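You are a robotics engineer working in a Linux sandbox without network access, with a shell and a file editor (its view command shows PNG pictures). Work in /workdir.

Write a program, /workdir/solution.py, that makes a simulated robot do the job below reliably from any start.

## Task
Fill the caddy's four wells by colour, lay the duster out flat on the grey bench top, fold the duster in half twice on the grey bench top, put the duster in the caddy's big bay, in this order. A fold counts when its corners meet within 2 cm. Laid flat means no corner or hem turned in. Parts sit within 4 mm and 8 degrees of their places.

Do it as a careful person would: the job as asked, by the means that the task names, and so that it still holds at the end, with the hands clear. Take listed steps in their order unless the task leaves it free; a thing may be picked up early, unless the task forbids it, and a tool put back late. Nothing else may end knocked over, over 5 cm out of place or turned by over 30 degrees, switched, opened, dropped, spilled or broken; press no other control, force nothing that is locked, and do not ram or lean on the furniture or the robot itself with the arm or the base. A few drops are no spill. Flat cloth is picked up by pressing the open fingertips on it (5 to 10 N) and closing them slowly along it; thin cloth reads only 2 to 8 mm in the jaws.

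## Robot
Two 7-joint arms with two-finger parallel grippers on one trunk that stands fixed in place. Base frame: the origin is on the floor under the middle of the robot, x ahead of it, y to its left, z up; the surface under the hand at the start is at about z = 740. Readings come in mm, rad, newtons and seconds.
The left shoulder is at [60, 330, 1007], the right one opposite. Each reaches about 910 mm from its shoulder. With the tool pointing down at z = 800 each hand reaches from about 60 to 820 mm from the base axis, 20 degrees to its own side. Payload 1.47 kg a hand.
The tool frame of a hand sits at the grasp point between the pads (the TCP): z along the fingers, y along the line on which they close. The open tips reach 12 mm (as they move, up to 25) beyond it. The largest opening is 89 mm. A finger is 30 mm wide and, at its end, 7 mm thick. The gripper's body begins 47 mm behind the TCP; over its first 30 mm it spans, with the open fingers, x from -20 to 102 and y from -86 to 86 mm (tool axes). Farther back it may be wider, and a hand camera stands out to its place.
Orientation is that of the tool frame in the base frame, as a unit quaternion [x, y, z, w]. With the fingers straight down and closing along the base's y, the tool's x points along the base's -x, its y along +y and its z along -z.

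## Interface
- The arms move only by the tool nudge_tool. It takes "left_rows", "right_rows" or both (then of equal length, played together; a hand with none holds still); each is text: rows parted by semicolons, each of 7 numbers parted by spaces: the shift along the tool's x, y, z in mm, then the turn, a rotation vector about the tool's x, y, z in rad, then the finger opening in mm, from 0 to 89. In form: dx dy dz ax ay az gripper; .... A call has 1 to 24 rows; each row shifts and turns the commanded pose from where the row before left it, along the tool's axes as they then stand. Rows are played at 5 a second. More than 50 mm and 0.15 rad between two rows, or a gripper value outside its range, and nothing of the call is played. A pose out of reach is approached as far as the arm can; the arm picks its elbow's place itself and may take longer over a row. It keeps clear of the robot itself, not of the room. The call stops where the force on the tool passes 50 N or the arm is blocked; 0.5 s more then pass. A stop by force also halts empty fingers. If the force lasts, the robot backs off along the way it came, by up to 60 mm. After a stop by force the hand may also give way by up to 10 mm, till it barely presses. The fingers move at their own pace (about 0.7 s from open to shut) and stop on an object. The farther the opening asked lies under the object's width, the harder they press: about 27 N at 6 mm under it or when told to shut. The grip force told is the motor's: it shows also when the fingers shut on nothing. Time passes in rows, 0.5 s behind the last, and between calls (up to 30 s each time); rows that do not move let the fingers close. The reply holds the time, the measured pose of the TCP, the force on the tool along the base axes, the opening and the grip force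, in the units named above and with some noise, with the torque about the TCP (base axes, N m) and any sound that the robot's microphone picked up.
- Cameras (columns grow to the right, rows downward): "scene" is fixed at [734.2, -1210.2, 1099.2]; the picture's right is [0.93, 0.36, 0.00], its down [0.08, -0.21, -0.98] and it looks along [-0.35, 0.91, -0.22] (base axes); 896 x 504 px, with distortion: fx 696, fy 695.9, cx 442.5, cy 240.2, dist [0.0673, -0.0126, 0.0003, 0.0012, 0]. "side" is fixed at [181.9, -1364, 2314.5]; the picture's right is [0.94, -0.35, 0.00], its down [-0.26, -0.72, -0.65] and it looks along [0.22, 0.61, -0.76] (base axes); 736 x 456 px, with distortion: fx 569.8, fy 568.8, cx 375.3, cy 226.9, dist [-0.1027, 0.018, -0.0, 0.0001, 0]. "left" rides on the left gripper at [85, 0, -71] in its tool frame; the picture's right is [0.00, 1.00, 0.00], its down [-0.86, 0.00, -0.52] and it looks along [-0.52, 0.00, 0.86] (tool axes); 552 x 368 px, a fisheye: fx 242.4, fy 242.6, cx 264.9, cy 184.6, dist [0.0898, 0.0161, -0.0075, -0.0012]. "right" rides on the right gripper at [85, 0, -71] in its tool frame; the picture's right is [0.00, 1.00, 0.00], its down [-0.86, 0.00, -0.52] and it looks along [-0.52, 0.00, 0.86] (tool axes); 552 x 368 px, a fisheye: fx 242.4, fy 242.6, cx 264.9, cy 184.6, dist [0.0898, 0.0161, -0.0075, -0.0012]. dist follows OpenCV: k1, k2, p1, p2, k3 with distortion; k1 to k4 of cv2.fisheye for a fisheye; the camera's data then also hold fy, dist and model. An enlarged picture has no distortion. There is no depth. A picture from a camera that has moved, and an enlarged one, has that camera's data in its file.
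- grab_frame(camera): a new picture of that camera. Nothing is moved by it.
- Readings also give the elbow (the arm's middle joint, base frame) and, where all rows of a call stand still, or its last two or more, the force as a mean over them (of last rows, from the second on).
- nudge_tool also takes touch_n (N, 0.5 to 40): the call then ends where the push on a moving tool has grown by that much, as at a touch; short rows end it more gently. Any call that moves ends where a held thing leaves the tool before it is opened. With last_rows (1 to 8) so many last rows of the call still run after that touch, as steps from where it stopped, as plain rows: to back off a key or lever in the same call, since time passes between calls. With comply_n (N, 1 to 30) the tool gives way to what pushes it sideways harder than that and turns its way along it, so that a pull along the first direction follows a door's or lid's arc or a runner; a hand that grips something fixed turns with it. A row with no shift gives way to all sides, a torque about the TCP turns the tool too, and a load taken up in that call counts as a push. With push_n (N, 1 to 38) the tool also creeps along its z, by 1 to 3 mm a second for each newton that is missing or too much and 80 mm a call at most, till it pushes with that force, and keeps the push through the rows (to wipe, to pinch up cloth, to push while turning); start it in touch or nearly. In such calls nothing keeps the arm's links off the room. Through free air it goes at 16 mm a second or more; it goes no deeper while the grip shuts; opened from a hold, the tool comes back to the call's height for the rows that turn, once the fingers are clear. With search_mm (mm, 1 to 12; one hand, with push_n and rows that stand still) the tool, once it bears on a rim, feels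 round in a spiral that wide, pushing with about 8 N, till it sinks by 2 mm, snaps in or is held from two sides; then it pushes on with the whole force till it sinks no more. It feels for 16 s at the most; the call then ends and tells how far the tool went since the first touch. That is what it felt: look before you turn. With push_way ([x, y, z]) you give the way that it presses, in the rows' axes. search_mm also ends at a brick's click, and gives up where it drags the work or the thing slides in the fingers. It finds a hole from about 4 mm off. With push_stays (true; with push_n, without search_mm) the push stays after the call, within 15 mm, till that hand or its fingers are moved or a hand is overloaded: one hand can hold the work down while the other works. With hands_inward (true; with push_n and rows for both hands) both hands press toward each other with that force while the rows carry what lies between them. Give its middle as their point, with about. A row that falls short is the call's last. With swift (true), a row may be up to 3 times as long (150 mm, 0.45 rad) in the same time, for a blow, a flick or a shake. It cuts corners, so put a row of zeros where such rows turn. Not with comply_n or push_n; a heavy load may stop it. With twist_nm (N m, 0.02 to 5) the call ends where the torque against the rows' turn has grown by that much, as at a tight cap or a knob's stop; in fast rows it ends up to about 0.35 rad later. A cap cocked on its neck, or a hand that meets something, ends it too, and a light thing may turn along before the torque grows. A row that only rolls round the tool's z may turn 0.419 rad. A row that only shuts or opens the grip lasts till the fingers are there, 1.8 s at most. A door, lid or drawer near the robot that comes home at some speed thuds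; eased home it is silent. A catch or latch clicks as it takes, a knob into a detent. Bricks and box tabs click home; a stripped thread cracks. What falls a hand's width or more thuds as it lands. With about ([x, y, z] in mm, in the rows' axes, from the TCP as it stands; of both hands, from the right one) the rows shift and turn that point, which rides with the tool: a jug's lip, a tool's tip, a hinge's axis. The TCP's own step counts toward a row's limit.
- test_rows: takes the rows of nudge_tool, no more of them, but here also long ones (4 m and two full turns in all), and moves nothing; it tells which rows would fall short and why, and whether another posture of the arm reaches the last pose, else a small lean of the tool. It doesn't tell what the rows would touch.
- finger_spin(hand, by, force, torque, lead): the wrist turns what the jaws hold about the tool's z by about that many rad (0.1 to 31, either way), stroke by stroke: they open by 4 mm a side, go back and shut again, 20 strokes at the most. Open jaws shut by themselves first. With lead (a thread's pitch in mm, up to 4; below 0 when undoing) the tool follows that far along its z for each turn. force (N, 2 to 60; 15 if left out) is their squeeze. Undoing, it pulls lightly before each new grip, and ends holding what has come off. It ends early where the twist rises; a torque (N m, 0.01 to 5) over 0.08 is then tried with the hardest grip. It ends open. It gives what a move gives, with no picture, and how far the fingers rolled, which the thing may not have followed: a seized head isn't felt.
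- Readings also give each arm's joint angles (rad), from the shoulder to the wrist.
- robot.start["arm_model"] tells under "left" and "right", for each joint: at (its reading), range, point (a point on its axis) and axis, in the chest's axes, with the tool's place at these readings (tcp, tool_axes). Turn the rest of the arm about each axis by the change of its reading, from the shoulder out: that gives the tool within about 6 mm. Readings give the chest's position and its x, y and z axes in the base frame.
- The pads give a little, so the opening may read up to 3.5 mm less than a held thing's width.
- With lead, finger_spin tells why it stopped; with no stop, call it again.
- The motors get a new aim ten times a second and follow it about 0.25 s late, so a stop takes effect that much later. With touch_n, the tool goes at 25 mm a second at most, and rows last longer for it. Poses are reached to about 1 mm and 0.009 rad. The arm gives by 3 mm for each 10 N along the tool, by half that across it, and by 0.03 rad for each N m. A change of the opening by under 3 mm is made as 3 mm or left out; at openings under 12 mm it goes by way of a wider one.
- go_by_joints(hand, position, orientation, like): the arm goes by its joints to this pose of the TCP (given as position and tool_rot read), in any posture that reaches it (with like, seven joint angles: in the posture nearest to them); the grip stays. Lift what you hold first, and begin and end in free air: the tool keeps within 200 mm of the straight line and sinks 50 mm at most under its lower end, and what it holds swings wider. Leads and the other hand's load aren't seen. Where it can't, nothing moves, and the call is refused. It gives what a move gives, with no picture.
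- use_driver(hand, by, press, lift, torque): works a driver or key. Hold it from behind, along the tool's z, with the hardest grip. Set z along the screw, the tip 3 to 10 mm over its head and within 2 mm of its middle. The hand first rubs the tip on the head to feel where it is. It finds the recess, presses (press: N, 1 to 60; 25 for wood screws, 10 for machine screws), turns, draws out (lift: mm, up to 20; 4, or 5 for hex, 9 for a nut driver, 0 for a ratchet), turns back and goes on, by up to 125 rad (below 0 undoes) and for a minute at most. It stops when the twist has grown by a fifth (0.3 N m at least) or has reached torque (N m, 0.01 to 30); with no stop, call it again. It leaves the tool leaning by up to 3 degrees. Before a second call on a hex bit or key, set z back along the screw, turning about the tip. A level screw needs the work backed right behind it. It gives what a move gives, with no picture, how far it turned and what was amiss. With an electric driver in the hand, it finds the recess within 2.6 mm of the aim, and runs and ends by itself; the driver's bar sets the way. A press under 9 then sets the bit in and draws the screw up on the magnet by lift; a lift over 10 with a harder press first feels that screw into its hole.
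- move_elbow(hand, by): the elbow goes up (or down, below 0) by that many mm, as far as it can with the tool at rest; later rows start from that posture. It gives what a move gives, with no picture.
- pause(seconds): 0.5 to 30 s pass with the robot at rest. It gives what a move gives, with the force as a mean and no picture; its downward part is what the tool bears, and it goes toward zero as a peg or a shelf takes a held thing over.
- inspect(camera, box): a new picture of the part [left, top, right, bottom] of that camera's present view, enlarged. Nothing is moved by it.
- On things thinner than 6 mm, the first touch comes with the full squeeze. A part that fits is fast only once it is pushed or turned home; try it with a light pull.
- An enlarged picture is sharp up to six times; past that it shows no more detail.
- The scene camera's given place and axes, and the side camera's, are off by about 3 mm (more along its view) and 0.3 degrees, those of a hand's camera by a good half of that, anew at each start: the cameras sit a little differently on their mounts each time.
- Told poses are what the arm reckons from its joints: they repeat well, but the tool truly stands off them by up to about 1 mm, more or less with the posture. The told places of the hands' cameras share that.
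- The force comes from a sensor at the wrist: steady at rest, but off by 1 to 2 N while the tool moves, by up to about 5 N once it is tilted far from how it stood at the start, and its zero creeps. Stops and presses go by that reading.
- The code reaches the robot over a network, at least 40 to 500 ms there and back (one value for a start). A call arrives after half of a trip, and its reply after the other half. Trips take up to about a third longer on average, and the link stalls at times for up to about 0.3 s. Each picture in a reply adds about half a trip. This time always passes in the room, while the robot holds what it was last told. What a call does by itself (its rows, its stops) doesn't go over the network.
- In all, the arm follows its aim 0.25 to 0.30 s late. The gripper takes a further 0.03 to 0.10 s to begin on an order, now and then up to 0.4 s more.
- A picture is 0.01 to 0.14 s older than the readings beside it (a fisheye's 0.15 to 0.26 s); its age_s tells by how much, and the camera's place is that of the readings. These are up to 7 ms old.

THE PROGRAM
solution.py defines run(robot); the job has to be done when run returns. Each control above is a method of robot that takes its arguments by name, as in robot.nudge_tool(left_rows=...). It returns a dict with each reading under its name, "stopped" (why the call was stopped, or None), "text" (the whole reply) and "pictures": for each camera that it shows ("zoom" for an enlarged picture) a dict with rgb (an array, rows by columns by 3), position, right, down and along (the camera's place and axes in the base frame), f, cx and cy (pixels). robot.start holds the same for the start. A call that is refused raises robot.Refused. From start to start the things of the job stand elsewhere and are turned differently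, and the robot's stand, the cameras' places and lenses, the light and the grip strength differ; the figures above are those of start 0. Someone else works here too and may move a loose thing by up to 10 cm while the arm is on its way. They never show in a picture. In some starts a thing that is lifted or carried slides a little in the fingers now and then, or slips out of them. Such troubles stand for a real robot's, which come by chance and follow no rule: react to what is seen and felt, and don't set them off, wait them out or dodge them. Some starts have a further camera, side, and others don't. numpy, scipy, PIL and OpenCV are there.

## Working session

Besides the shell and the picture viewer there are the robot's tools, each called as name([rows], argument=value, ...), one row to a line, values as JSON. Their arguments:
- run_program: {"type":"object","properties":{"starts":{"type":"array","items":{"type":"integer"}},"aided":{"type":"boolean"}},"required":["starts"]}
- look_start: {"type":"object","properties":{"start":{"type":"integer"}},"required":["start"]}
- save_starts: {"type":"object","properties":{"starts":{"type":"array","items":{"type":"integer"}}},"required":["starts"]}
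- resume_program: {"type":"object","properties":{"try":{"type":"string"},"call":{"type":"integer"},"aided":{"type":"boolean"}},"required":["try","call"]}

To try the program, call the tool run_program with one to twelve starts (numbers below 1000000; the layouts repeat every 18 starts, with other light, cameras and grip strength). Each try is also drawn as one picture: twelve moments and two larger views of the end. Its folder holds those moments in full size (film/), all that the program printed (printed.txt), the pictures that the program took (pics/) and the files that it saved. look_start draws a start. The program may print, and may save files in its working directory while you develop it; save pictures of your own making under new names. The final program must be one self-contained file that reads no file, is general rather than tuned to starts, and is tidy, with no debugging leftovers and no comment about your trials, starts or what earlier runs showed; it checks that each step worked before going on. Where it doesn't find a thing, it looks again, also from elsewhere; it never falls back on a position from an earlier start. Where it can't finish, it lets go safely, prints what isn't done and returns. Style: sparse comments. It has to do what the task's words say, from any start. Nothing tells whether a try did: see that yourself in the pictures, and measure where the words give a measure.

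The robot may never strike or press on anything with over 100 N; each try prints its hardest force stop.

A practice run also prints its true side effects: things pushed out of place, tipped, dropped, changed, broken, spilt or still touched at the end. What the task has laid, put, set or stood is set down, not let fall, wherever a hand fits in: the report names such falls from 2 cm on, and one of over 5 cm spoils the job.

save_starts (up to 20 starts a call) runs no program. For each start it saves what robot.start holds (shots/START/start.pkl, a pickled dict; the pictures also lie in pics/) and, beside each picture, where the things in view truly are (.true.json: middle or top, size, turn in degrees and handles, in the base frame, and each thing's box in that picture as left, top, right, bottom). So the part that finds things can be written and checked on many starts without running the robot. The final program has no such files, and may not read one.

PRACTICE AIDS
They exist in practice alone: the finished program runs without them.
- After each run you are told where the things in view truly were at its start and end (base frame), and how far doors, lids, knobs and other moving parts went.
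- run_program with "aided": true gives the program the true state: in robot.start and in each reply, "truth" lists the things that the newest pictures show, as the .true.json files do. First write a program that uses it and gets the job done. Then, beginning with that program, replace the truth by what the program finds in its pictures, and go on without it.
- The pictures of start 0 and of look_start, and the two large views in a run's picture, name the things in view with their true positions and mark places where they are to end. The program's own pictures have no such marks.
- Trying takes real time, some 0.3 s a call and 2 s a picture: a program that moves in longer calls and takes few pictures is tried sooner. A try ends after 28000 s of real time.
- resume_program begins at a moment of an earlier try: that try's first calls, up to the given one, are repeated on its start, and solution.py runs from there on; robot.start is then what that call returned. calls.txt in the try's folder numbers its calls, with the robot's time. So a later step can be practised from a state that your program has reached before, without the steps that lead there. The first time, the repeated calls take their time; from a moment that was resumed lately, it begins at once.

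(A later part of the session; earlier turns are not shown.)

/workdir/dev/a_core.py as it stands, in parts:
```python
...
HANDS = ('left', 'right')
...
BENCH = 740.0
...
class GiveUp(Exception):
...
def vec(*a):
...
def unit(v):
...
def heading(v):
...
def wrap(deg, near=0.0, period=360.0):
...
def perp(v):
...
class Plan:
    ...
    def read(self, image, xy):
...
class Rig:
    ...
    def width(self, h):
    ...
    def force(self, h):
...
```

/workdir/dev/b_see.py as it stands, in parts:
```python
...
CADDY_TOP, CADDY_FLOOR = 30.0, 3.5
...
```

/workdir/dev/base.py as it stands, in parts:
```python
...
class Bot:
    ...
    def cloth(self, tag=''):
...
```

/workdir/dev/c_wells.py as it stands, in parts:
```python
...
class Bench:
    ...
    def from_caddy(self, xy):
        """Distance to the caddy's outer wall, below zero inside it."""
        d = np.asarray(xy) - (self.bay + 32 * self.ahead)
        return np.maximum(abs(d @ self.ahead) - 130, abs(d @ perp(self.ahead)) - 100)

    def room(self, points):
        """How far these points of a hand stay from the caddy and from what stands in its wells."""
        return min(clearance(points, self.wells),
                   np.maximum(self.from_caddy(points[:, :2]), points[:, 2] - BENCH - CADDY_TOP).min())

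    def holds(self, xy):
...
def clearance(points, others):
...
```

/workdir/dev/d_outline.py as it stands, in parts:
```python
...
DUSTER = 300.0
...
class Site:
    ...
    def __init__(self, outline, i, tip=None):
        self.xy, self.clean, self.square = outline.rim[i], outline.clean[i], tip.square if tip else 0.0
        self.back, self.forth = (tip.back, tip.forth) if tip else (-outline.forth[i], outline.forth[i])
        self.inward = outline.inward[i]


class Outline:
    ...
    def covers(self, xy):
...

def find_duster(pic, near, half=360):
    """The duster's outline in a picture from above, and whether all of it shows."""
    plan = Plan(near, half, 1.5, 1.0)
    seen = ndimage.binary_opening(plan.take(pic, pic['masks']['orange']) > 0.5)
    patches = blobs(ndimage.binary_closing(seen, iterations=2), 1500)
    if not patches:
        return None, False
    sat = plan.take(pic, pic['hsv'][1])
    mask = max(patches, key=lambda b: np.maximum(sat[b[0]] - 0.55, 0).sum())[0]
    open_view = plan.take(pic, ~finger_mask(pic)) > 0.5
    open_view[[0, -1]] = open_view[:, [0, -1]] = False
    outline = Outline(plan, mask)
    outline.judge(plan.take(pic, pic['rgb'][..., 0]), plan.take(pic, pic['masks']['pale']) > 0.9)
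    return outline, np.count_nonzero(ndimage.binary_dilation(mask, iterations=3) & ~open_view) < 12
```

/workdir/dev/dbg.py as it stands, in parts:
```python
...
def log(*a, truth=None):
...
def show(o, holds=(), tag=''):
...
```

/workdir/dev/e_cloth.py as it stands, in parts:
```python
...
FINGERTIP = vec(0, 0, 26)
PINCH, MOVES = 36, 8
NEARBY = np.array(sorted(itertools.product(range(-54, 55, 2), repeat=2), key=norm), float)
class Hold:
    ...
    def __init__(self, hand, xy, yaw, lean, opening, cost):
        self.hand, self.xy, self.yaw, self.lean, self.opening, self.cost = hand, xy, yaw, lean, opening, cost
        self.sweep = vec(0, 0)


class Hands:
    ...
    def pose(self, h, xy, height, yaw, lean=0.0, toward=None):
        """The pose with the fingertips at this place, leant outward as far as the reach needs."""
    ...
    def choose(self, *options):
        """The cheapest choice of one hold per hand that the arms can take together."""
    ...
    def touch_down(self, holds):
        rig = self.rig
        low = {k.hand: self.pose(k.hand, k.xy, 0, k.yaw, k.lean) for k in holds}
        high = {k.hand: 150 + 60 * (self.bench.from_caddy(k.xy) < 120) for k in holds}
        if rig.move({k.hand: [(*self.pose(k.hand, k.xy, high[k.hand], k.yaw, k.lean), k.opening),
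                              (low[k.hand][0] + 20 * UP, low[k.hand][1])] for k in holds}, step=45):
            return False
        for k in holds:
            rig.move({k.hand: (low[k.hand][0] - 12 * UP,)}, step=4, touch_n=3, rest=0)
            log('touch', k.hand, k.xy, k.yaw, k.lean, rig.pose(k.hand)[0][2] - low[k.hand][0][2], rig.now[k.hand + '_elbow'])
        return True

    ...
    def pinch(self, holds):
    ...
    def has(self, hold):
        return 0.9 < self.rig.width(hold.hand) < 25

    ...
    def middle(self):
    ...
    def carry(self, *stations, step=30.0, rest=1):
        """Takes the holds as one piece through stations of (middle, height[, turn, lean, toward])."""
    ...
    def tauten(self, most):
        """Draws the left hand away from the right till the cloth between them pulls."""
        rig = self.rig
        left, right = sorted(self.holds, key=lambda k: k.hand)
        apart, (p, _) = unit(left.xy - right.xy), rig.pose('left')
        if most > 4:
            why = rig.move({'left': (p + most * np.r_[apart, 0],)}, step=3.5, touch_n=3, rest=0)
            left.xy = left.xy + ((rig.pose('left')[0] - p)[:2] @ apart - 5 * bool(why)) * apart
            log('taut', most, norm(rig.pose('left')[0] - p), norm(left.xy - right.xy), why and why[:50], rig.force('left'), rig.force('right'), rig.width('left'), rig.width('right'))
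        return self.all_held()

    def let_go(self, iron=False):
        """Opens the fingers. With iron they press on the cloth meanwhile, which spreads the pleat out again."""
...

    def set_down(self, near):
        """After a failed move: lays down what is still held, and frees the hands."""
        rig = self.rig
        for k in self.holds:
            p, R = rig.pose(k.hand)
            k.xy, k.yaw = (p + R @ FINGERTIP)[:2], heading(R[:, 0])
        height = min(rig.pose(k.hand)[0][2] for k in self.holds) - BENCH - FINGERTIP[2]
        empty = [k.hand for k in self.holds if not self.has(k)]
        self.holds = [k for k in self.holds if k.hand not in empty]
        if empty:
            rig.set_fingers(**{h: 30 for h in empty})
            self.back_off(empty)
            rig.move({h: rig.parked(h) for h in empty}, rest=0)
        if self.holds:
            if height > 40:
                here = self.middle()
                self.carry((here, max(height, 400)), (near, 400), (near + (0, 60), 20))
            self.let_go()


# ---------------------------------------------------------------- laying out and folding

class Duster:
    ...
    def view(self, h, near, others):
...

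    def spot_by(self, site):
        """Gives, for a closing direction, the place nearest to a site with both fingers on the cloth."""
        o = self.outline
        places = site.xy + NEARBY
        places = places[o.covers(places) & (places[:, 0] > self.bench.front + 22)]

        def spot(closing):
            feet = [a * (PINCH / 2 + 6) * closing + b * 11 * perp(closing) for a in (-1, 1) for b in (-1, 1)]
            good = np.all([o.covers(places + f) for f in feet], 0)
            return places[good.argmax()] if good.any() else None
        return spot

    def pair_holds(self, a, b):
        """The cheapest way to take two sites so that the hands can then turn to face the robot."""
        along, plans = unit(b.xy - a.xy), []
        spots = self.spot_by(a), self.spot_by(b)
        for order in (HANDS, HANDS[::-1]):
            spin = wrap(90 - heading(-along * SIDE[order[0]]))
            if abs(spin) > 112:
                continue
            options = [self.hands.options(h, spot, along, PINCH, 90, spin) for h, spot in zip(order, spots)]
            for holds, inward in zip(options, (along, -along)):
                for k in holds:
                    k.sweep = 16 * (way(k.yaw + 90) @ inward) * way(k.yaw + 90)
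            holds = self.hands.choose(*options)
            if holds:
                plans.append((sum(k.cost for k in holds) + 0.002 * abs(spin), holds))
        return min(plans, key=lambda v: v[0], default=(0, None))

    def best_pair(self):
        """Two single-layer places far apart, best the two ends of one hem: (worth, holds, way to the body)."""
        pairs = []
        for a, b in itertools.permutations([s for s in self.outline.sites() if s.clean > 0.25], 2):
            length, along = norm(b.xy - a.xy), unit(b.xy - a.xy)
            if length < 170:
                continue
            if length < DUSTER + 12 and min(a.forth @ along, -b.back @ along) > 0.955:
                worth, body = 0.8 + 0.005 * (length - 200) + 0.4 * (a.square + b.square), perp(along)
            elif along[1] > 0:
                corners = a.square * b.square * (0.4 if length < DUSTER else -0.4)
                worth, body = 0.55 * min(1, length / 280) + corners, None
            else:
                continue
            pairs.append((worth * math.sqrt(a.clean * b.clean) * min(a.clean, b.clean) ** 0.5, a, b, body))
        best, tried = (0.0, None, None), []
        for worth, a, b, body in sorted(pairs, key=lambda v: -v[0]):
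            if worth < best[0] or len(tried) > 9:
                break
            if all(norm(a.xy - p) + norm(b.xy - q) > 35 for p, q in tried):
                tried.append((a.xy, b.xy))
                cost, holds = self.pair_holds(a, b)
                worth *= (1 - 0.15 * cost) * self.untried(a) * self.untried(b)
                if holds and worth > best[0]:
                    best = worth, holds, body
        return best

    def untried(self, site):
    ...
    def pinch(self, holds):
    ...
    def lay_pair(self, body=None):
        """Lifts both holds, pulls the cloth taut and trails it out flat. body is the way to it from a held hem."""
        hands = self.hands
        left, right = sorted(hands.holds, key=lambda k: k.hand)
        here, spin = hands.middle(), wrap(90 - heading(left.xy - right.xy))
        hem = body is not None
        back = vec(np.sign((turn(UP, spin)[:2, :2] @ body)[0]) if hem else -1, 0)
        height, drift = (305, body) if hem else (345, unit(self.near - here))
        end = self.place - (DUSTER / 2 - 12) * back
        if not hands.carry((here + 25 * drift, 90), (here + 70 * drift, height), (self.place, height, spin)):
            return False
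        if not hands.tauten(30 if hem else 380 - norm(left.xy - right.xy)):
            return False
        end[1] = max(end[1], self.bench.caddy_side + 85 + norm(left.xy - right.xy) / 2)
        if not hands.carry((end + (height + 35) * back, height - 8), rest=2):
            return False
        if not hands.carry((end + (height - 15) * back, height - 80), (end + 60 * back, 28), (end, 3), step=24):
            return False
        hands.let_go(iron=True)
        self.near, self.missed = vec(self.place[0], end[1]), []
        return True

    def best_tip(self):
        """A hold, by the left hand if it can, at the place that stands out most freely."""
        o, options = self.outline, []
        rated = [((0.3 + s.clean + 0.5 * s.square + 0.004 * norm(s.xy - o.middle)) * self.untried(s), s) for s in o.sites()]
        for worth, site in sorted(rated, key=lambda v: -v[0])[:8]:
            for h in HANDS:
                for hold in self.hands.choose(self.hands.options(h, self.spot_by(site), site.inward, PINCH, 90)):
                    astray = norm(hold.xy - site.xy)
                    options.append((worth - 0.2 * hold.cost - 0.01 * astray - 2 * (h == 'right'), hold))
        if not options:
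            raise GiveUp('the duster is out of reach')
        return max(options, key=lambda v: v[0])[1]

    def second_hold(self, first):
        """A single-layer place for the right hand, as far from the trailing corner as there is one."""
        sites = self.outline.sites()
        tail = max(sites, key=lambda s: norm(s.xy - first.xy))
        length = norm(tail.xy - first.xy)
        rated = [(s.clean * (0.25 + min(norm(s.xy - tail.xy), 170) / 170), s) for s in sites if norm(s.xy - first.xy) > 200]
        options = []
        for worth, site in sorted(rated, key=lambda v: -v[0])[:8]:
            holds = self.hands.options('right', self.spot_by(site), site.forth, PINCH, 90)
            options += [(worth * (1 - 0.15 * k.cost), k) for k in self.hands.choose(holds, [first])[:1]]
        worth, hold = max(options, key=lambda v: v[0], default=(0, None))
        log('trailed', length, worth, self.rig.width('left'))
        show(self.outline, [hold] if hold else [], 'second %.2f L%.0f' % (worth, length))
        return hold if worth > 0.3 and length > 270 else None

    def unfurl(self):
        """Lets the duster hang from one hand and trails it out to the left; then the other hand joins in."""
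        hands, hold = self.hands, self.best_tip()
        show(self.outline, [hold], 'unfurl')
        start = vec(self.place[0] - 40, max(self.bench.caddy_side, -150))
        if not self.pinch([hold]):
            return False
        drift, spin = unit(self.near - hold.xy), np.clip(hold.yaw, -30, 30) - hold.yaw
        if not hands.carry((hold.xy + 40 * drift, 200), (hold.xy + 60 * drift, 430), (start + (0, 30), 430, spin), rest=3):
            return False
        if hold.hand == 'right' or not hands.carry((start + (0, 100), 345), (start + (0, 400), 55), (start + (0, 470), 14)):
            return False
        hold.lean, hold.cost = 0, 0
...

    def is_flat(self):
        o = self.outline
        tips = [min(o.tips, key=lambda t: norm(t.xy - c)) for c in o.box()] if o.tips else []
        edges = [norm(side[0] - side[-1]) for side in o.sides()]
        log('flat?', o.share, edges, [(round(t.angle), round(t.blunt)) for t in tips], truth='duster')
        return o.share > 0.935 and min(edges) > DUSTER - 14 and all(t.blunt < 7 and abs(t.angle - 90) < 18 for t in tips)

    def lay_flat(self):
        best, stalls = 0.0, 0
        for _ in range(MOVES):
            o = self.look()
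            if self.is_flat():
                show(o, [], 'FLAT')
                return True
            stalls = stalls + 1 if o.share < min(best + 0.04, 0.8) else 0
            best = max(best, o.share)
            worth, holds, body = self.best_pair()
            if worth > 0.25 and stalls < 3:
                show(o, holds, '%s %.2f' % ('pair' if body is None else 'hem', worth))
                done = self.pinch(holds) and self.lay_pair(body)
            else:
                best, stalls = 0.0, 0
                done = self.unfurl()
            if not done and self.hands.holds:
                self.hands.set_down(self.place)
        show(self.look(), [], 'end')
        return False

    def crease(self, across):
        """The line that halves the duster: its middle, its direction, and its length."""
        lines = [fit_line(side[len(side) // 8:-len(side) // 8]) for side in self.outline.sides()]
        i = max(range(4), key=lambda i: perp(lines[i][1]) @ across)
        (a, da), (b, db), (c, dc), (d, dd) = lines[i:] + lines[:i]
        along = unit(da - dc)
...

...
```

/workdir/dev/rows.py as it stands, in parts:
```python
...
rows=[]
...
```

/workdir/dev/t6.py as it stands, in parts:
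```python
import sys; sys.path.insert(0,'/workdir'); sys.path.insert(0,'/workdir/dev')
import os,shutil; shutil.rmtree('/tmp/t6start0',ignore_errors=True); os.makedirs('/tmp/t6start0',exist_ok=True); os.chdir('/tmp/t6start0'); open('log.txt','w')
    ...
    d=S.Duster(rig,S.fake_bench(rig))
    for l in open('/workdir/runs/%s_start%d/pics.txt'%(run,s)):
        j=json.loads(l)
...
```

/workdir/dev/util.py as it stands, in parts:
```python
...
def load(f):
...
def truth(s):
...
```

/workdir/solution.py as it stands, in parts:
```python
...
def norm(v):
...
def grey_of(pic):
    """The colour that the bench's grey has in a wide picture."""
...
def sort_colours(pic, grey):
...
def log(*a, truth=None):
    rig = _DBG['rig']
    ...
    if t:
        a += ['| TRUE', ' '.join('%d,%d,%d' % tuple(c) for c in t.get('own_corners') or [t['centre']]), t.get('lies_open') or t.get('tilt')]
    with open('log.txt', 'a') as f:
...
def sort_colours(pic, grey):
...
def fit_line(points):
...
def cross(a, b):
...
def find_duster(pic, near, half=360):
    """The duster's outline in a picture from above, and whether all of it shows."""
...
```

View /workdir/v/a.png

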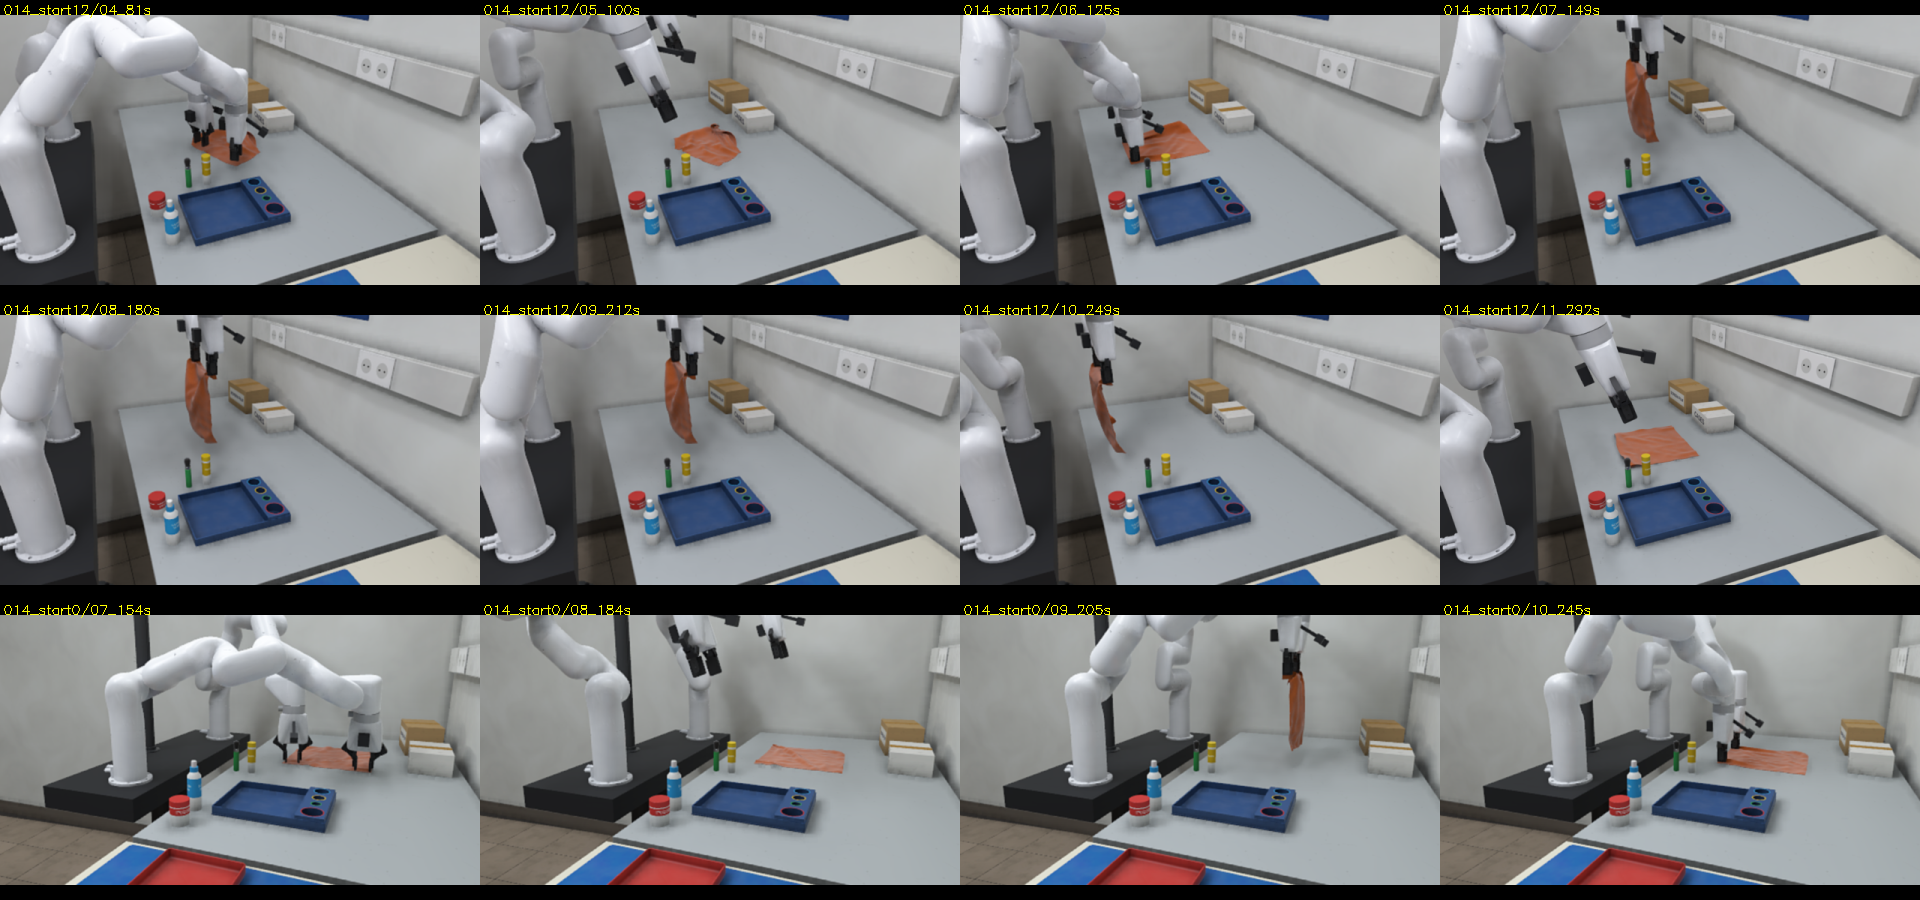

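```bash
cd /workdir/dev; cat > t9.py <<'E'
import sys; sys.path.insert(0,'/workdir'); sys.path.insert(0,'/workdir/dev')
import os,glob; os.makedirs('/tmp/t6',exist_ok=True); os.chdir('/tmp/t6')
import solution as S, util, pickle, numpy as np, time, json
from solution import *
class R: pass
for d in sorted(sum([glob.glob('/workdir/runs/%s_start*'%a) for a in sys.argv[1:]],[])):
    s=int(d.split('start')[-1])
    grey=S.grey_of(util.load(d+'/pics/000_left.png'))
    for l in open(d+'/pics.txt'):
        j=json.loads(l)
        if j['cam']!='left': continue
        t=[t for t in j['truth'] if t['name']=='duster']
        if not t or t[0]['lies_open']<0.9: continue
        t=t[0]
        pic=S.sort_colours(util.load(d+'/'+j['file']),grey)
        o,whole=S.find_duster(pic,np.array(t['centre'][:2]))
        sides=o.sides()
        lines=[fit_line(sd[len(sd)//8:-len(sd)//8]) for sd in sides]
        meets=[m+e*cross(n-m,f)/cross(e,f) for (m,e),(n,f) in zip(lines,lines[1:]+lines[:1])]
        gaps=[np.linalg.norm(o.rim-c,axis=1).min() for c in meets]
        L=[norm(a-b) for a,b in zip(meets,meets[1:]+meets[:1])]
        dev=[cross(e,sd-m).max() for sd,(m,e) in zip(sides,lines)]
        C=np.array(t['own_corners'])
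        off=[np.linalg.norm(C[:,:2]-c,axis=1).min() for c in meets]
        print(d[-11:].replace('_start',':'),j['n'],'%.3f'%o.share,t['lies_open'],'L',*['%.0f'%v for v in L],'gap',*['%.0f'%v for v in gaps],'dev %.0f'%max(dev),'| off',*['%.0f'%v for v in off],'z',int(C[:,2].max()-740),'cr %.0f'%(o.creases.sum()*2.25),'halo %.2f'%o.halo.max())
E
python3 t9.py 008 013 014
```

```text
008:11 58 0.937 0.95 L 289 287 297 292 gap 32 4 5 4 dev 27 | off 63 4 4 6 z 8 cr 272 halo 0.17
/008:9 39 0.918 0.94 L 278 281 297 292 gap 15 1 6 8 dev 14 | off 27 4 5 2 z 1 cr 965 halo 0.20
/008:9 51 0.906 0.94 L 282 271 291 297 gap 9 1 11 3 dev 12 | off 11 7 19 4 z 1 cr 3013 halo 0.22
/008:9 63 0.942 0.97 L 286 280 297 298 gap 6 5 6 6 dev 7 | off 7 3 8 3 z 1 cr 346 halo 0.14
013:11 72 0.930 0.95 L 297 291 285 282 gap 1 8 10 3 dev 10 | off 1 5 13 12 z 8 cr 734 halo 0.10
013:11 96 0.894 0.92 L 295 282 288 262 gap 4 5 6 5 dev 9 | off 1 6 18 8 z 6 cr 176 halo 0.17
013:13 101 0.890 0.92 L 285 274 289 286 gap 5 2 23 4 dev 18 | off 6 1 16 5 z 11 cr 765 halo 0.19
/013:9 57 0.941 0.96 L 290 287 294 289 gap 10 1 2 3 dev 11 | off 7 5 3 4 z 6 cr 16 halo 0.11
/013:9 60 0.799 0.96 L 245 289 253 283 gap 1 1 4 1 dev 5 | off 29 6 4 35 z 6 cr 11 halo 1.30
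/013:9 62 0.939 0.96 L 289 287 293 288 gap 11 0 2 2 dev 10 | off 8 4 2 4 z 6 cr 18 halo 0.11
/013:9 74 0.878 0.91 L 295 278 291 260 gap 8 3 20 0 dev 16 | off 7 7 31 5 z 6 cr 227 halo 0.17
/013:9 86 0.919 0.95 L 292 276 299 280 gap 7 2 10 4 dev 8 | off 10 1 16 3 z 11 cr 369 halo 0.14
/013:9 98 0.932 0.96 L 293 288 297 278 gap 11 4 9 4 dev 12 | off 7 7 13 2 z 11 cr 58 halo 0.11
/013:9 110 0.888 0.91 L 295 268 294 271 gap 7 3 21 5 dev 21 | off 4 7 39 15 z 5 cr 2059 halo 0.16
/014:0 49 0.912 0.94 L 291 284 293 285 gap 6 4 41 2 dev 30 | off 4 5 82 3 z 3 cr 2 halo 0.15
/014:0 64 0.911 0.96 L 294 278 282 290 gap 5 24 2 3 dev 19 | off 2 44 11 2 z 1 cr 2167 halo 0.20
/014:0 76 0.935 0.97 L 292 292 288 288 gap 3 28 3 2 dev 22 | off 4 49 3 4 z 1 cr 248 halo 0.17
/014:0 88 0.947 0.99 L 293 293 290 291 gap 4 25 1 1 dev 18 | off 5 46 3 4 z 2 cr 146 halo 0.14
/014:0 100 0.929 0.97 L 296 285 289 286 gap 4 28 4 1 dev 20 | off 1 48 11 5 z 2 cr 425 halo 0.16
014:11 92 0.938 0.96 L 291 289 293 294 gap 8 36 5 6 dev 29 | off 7 63 5 6 z 14 cr 958 halo 0.11
014:11 104 0.961 0.99 L 296 294 293 295 gap 7 21 4 3 dev 17 | off 3 32 3 2 z 30 cr 482 halo 0.19
014:15 49 0.930 0.97 L 289 286 288 288 gap 7 3 3 2 dev 6 | off 5 4 6 8 z 8 cr 72 halo 0.20
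014:15 61 0.932 0.98 L 289 286 288 291 gap 7 3 4 2 dev 5 | off 4 3 5 7 z 8 cr 18 halo 0.20
014:15 73 0.933 0.98 L 290 287 288 290 gap 7 4 3 1 dev 6 | off 4 5 5 6 z 8 cr 130 halo 0.19
014:15 85 0.935 1.0 L 291 288 289 288 gap 6 3 3 1 dev 5 | off 3 5 5 7 z 8 cr 38 halo 0.20
014:15 97 0.935 0.99 L 292 288 288 288 gap 6 5 1 2 dev 5 | off 2 5 6 7 z 8 cr 11 halo 0.17
014:15 109 0.931 0.98 L 291 286 287 289 gap 7 3 3 1 dev 5 | off 3 4 4 7 z 8 cr 94 halo 0.20
/014:9 50 0.908 0.94 L 308 284 255 298 gap 17 9 3 8 dev 15 | off 19 4 11 43 z 3 cr 1102 halo 0.15
/014:9 62 0.938 0.96 L 296 292 291 287 gap 4 6 4 31 dev 26 | off 6 8 4 58 z 4 cr 468 halo 0.10
/014:9 74 0.947 0.98 L 293 290 292 294 gap 5 20 5 4 dev 19 | off 3 37 4 5 z 3 cr 621 halo 0.16
/014:9 86 0.921 0.95 L 294 277 292 293 gap 7 6 4 34 dev 28 | off 3 15 3 60 z 2 cr 2322 halo 0.19
/014:9 98 0.923 0.95 L 290 295 294 284 gap 7 42 6 5 dev 33 | off 4 86 7 4 z 5 cr 1539 halo 0.17
/014:9 110 0.911 0.92 L 296 303 294 263 gap 7 46 3 4 dev 37 | off 40 81 4 4 z 7 cr 443 halo 0.16
```

```bash
cd /workdir/dev; python3 - <<'E'
s=open('d_outline.py').read()
s=s.replace('''        self.inward = outline.inward[i]
''','''        self.inward, self.sharp = outline.inward[i], bool(tip) and tip.angle < 75
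        self.aside = min([norm(self.xy - t.xy) for t in outline.tips if t.angle < 112], default=110)
        shade = [outline.halo[(i + s * np.arange(10, 60)) % len(outline.rim)].mean() for s in (-1, 1)]
        self.fold = perp(self.inward) * np.sign(shade[0] - shade[1]) if tip and abs(shade[0] - shade[1]) > 0.03 else None
''')
s=s.replace('''

def find_duster(''','''
    def lines(self):
        return [fit_line(side[len(side) // 8:-len(side) // 8]) for side in self.sides()]

    def rectangle(self):
        """The lengths of the four straightened sides, and how far the rim falls short of their corners."""
        if min(map(len, self.sides())) < 16:
            return [0.0] * 4, [DUSTER] * 4
        lines = self.lines()
        corners = [m + d * cross(n - m, e) / (cross(d, e) + 1e-9) for (m, d), (n, e) in zip(lines, lines[1:] + lines[:1])]
        return ([norm(a - b) for a, b in zip(corners, corners[1:] + corners[:1])],
                [np.linalg.norm(self.rim - c, axis=1).min() for c in corners])


def find_duster(''')
open('d_outline.py','w').write(s)

s=open('c_wells.py').read()
s=s.replace('''        """Distance to the caddy's outer wall, below zero inside it."""
        d = np.asarray(xy) - (self.bay + 32 * self.ahead)
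        return np.maximum(abs(d @ self.ahead) - 130, abs(d @ perp(self.ahead)) - 100)
''','''        """Distance to the caddy's outer wall, below zero inside it."""
        d = np.asarray(xy) - (self.bay + 32 * self.ahead)
        return np.maximum(abs(d @ self.ahead) - 130, abs(d @ perp(self.ahead)) - 100)

    def in_bay(self, xy):
        """Distance to the big bay's walls, below zero outside it."""
        d = np.asarray(xy) - self.bay
        return 95 - np.maximum(abs(d @ self.ahead), abs(d @ perp(self.ahead)))
''')
s=s.replace('''        return min(clearance(points, self.wells),
                   np.maximum(self.from_caddy(points[:, :2]), points[:, 2] - BENCH - CADDY_TOP).min())
''','''        beside = np.maximum(self.from_caddy(points[:, :2]), self.in_bay(points[:, :2]))
        return min(clearance(points, self.wells), np.maximum(beside, points[:, 2] - BENCH - CADDY_TOP).min())
''')
open('c_wells.py','w').write(s)

s=open('e_cloth.py').read()
s=s.replace("return 0.9 < self.rig.width(hold.hand) < 25","return 0.55 < self.rig.width(hold.hand) < 25")
a=s.index("    def set_down(self, near):"); b=s.index("# ---------------------------------------------------------------- laying out")
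s=s[:a]+'''    def set_down(self, near):
        """After a failed move: lays down what is still held, and frees the hands."""
        rig = self.rig
        for k in self.holds:
            p, R = rig.pose(k.hand)
            k.xy, k.yaw = (p + R @ FINGERTIP)[:2], heading(R[:, 0])
        height = min(rig.pose(k.hand)[0][2] for k in self.holds) - BENCH - FINGERTIP[2]
        if height > 45:
            self.carry((self.middle(), max(height, 420)), (near, 420), (near + (0, 90), 30))
        self.let_go()


'''+s[b:]
a=s.index("    def spot_by("); b=s.index("    def pair_holds(")
s=s[:a]+'''    def spot_by(self, site):
        """Gives, for a closing direction, the place nearest to a site with both fingers on the cloth.
        Where other layers may lie close behind a flat hem, only half of each finger is on it."""
        o = self.outline
        places = site.xy + NEARBY
        places = places[places[:, 0] > self.bench.front + 20]
        across = (0, 12) if site.clean > 0.45 and o.share < 0.7 else (-11, 11)

        def spot(closing):
            inward = perp(closing) * math.copysign(1, perp(closing) @ site.inward)
            feet = [a * (PINCH / 2 + 6) * closing + b * inward for a in (-1, 1) for b in across]
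            good = np.all([o.covers(places + f) for f in feet], 0)
            return places[good.argmax()] if good.any() else None
        return spot

'''+s[b:]
s=s.replace('''    def pair_holds(self, a, b):
        """The cheapest way to take two sites so that the hands can then turn to face the robot."""''','''    def pair_holds(self, a, b, hem):
        """The cheapest way to take two sites so that the hands can then turn to face the robot."""''')
s=s.replace('''                plans.append((sum(k.cost for k in holds) + 0.002 * abs(spin), holds))''','''                misses_edge = hem and order == HANDS
                plans.append((sum(k.cost for k in holds) + 0.002 * abs(spin) + 1.6 * misses_edge, holds))''')
s=s.replace('''                corners = a.square * b.square * (0.4 if length < DUSTER else -0.4)
                worth, body = 0.55 * min(1, length / 280) + corners, None
''','''                worth, body = 0.6 * min(1, length / 250) * np.clip((a.aside + b.aside) / 110, 0.2, 1), None
''')
s=s.replace("self.pair_holds(a, b)","self.pair_holds(a, b, body is not None)")
s=s.replace('''        if not hands.carry((end + (height + 35) * back, height - 8), rest=2):
            return False
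        if not hands.carry((end + (height - 15) * back, height - 80), (end + 60 * back, 28), (end, 3), step=24):
            return False
''','''        if back[0] < 0:
            edge = vec(self.bench.front, end[1])
            run = [(edge - (35, 0), height), (edge - (35, 0), height - 110), (edge + (90, 0), 90)]
        else:
            run = [(end + 370 * back, height), (end + 360 * back, 258), (end + 260 * back, 225)]
        if not hands.carry(run[0], step=40, rest=2) or not hands.carry(*run[1:], (end + 60 * back, 28), (end, 3), step=24):
            return False
''')
a=s.index("    def best_tip("); b=s.index("    def is_flat(")
s=s[:a]+'''    def best_tip(self):
        """A hold, by the left hand if it can, at the place that stands out most freely, and the turn to give it.
        A fold that leaves the place is turned to land first, so that its halves can fall apart."""
        o, options = self.outline, []
        rated = [((0.3 + 0.6 * s.clean + 0.4 * s.square + 0.3 * s.sharp + 0.006 * norm(s.xy - o.middle)) * self.untried(s), s)
                 for s in o.sites()]
        for (worth, site), h in itertools.product(sorted(rated, key=lambda v: -v[0])[:8], HANDS):
            holds = self.hands.options(h, self.spot_by(site), site.forth, PINCH, 90)
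            for k in holds:
                spin = np.clip(k.yaw, -30, 30) - k.yaw if site.fold is None else wrap(90 - heading(site.fold), -25 - k.yaw)
                k.cost += 0.02 * norm(k.xy - site.xy) + 0.004 * abs(spin) + 0.03 * max(0, abs(k.yaw + spin + 25) - 90)
                k.spin = np.clip(k.yaw + spin, -135, 85) - k.yaw
            options += [(worth - 0.2 * k.cost - 2 * (h == 'right'), k, site) for k in self.hands.choose(holds)]
        if not options:
            raise GiveUp('the duster is out of reach')
        _, hold, site = max(options, key=lambda v: v[0])
        show(self.outline, [hold], 'unfurl' + ('' if site.fold is None else ' k%.0f' % hold.spin))
        return hold

    def second_hold(self, first):
        """A single-layer place for the right hand, off the diagonal that runs to the trailing corner."""
        sites = self.outline.sites()
        tail = max(sites, key=lambda s: norm(s.xy - first.xy))
        length = norm(tail.xy - first.xy)
        slant = 0.7 * max(0, 350 - length)
        rated = [(s.clean * np.clip((norm(s.xy - tail.xy) + slant) / 120, 0.15, 1.25), s)
                 for s in sites if norm(s.xy - first.xy) > 190]
        options = []
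        for worth, site in sorted(rated, key=lambda v: -v[0])[:8]:
            holds = self.hands.options('right', self.spot_by(site), site.forth, PINCH, 90)
            options += [(worth * (1 - 0.15 * k.cost), k) for k in self.hands.choose(holds, [first])[:1]]
        worth, hold = max(options, key=lambda v: v[0], default=(0, None))
        show(self.outline, [hold] if hold else [], '2nd %.2f L%.0f' % (worth, length))
        return hold if worth > 0.35 and length > 265 else None

    def unfurl(self):
        """Lets the duster hang from one hand and trails it out to the left; then the other hand joins in."""
        hands, hold = self.hands, self.best_tip()
        start = vec(self.place[0] - 40, max(self.bench.caddy_side, -150))
        if not self.pinch([hold]):
            return False
        drift = unit(self.near - hold.xy)
        if not hands.carry((hold.xy + 40 * drift, 200), (hold.xy + 60 * drift, 430), (start + (0, 30), 430, hold.spin), rest=3):
            return False
        if hold.hand == 'right' or not hands.carry((start + (0, 100), 345), (start + (0, 400), 55), (start + (0, 470), 14)):
            return False
        hold.lean, hold.cost = 0, 0
        self.near, self.missed = start + (0, 290), []
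        self.outline, _ = self.view('right', start + (0, 200), {})
        second = self.outline and self.second_hold(hold)
        return bool(second) and self.pinch([second]) and self.lay_pair()

'''+s[b:]
a=s.index("    def is_flat("); b=s.index("    def lay_flat(")
s=s[:a]+'''    def is_flat(self):
        o = self.outline
        lengths, gaps = o.rectangle()
        creased = o.creases.sum() * o.plan.cell ** 2
        if o.share > 0.8:
            log('flat?', o.share, np.round(lengths), np.round(gaps), creased, truth='duster')
        return o.share > 0.92 and min(lengths) > DUSTER - 17 and max(gaps) < 10.5 and creased < 800

'''+s[b:]
s=s.replace("if worth > 0.25 and stalls < 3:","if worth > 0.25 + 0.35 * stalls and stalls < 3:")
s=s.replace("        lines = [fit_line(side[len(side) // 8:-len(side) // 8]) for side in self.outline.sides()]\n","        lines = self.outline.lines()\n")
s=s.replace("        self.sweep = vec(0, 0)\n","        self.sweep, self.spin = vec(0, 0), 0.0\n")
s=s.replace('''            log('touch', k.hand, k.xy, k.yaw, k.lean, rig.pose(k.hand)[0][2] - low[k.hand][0][2], rig.now[k.hand + '_elbow'])
''','''            log('touch', k.hand, k.xy, k.yaw, k.lean, rig.pose(k.hand)[0][2] - low[k.hand][0][2])
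''')
s=s.replace("log('taut', most, norm(rig.pose('left')[0] - p), norm(left.xy - right.xy), why and why[:50], rig.force('left'), rig.force('right'), rig.width('left'), rig.width('right'))","log('taut', norm(rig.pose('left')[0] - p), norm(left.xy - right.xy), bool(why), rig.width('left'), rig.width('right'))")
open('e_cloth.py','w').write(s)
E
cat >> t6.py <<'E'
E
sed -i "s/else: S.show(o,\[d.best_tip()\],'unfurl %.2f'%w)/else: d.best_tip()/; s/w,holds,body=d.best_pair()/d.is_flat(); w,holds,body=d.best_pair()/" t6.py
./mk.sh a_core.py dbg.py b_see.py c_wells.py d_outline.py e_cloth.py m2.py && python3 t6.py 014:3 014:13 014:10 014:9 && python3 rows.py 200 9 hang /tmp/t6start0; python3 - <<'E'
import sys; sys.path.insert(0,'/workdir/dev')
import util
print([(s,int(util.truth(s)['grey bench top']['top'][0]-340),int(util.truth(s)['grey bench top']['top'][1])) for s in range(18)])
E
```

```text
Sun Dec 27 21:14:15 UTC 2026
0.1/0.2 0.1/0.3 0.1/0.0 0.1/0.1 0.1/0.1 0.1/0.2 0.1/0.2 0.1/0.2 0.1/0.3 0.1/0.3 0.1/0.1 0.1/0.1 0.1/0.2 0.1/0.2 0.1/0.3 0.1/0.3 0.1/0.5 0.1/0.3 0.1/0.2 0.1/0.3 0.1/0.2 0.1/0.2 0.1/0.1 0.1/0.1 0.1/0.2 0.1/0.0 0.1/0.0 0.1/0.1 0.1/0.2 0.1/0.3 0.1/0.1 0.1/0.2 0.1/0.3 0.1/0.1 0.1/0.1 0.1/0.1 0.1/0.2 0.1/0.1 [(0, 295, -30), (1, 345, 170), (2, 295, 120), (3, 395, 20), (4, 395, 70), (5, 395, 120), (6, 495, 70), (7, 495, 120), (8, 395, 170), (9, 395, 20), (10, 445, -30), (11, 445, -30), (12, 295, -30), (13, 495, -30), (14, 445, 170), (15, 445, 20), (16, 295, 20), (17, 395, 70)]
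```

View /workdir/v/a.png

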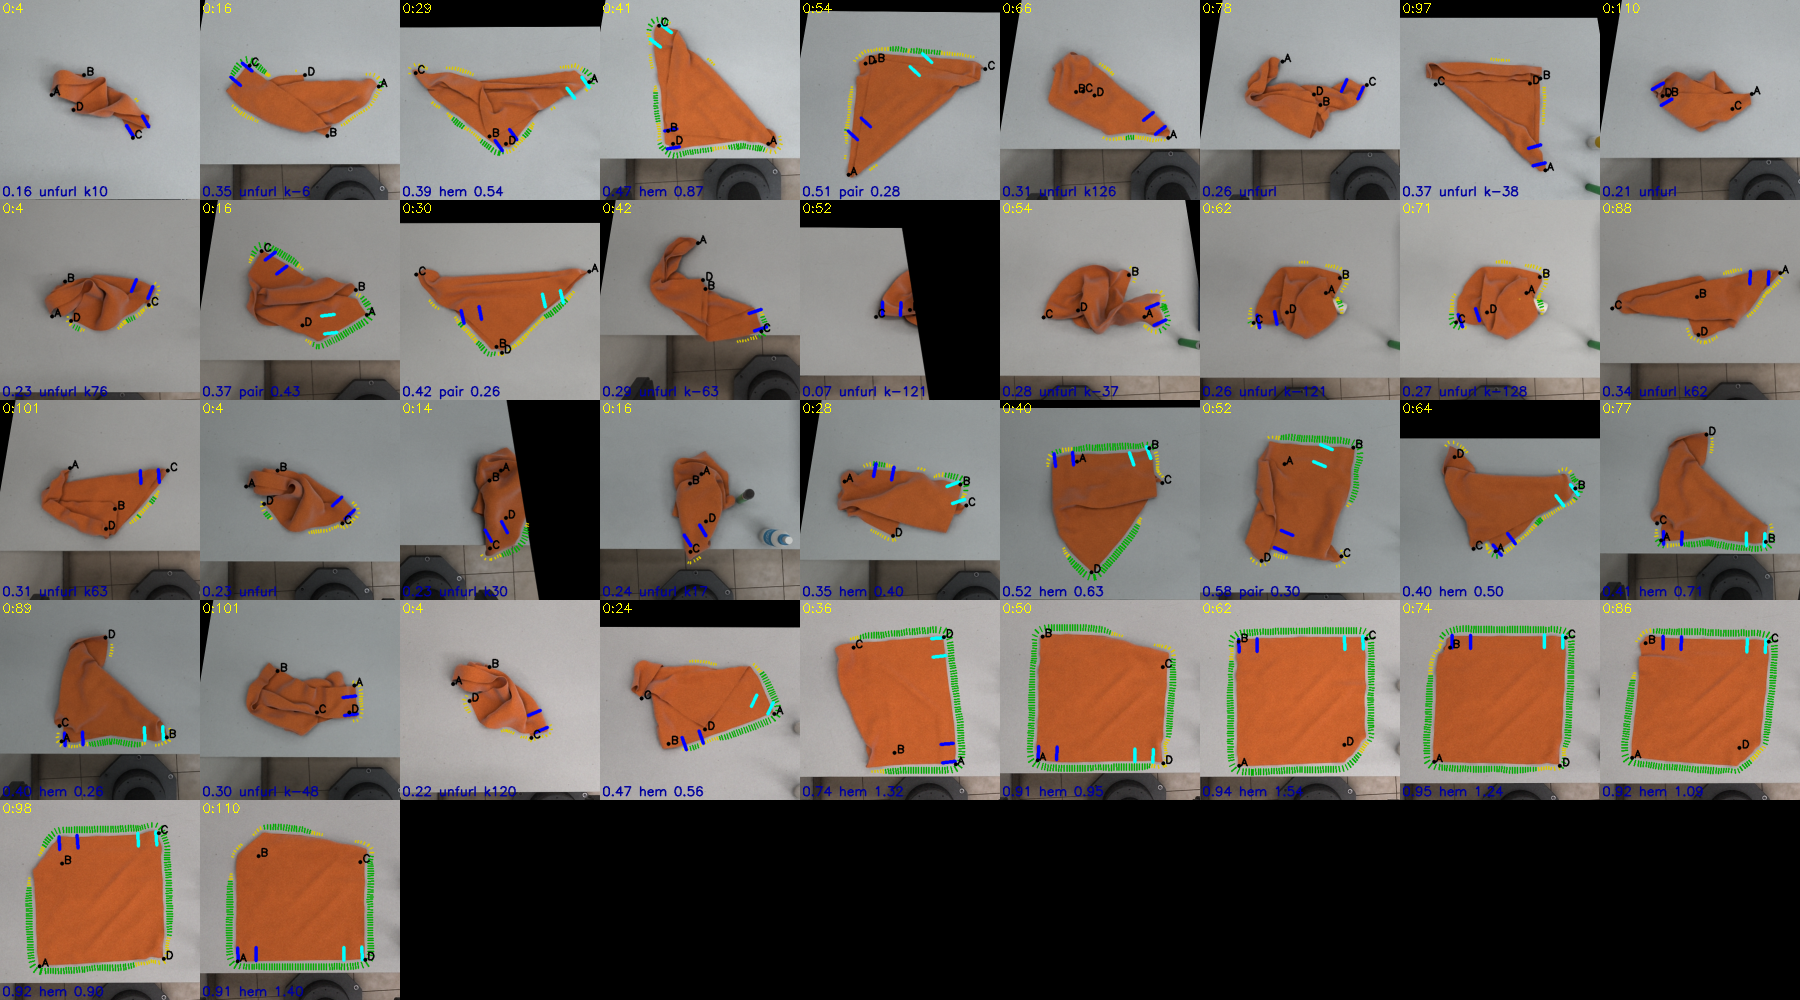

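```bash
cd /workdir/dev; sed -i 's/worth > 0.25 + 0.35 \* stalls/worth > 0.31 + 0.3 * stalls/' e_cloth.py; ./mk.sh a_core.py dbg.py b_see.py c_wells.py d_outline.py e_cloth.py m2.py
```

```text
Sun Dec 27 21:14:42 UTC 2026
```

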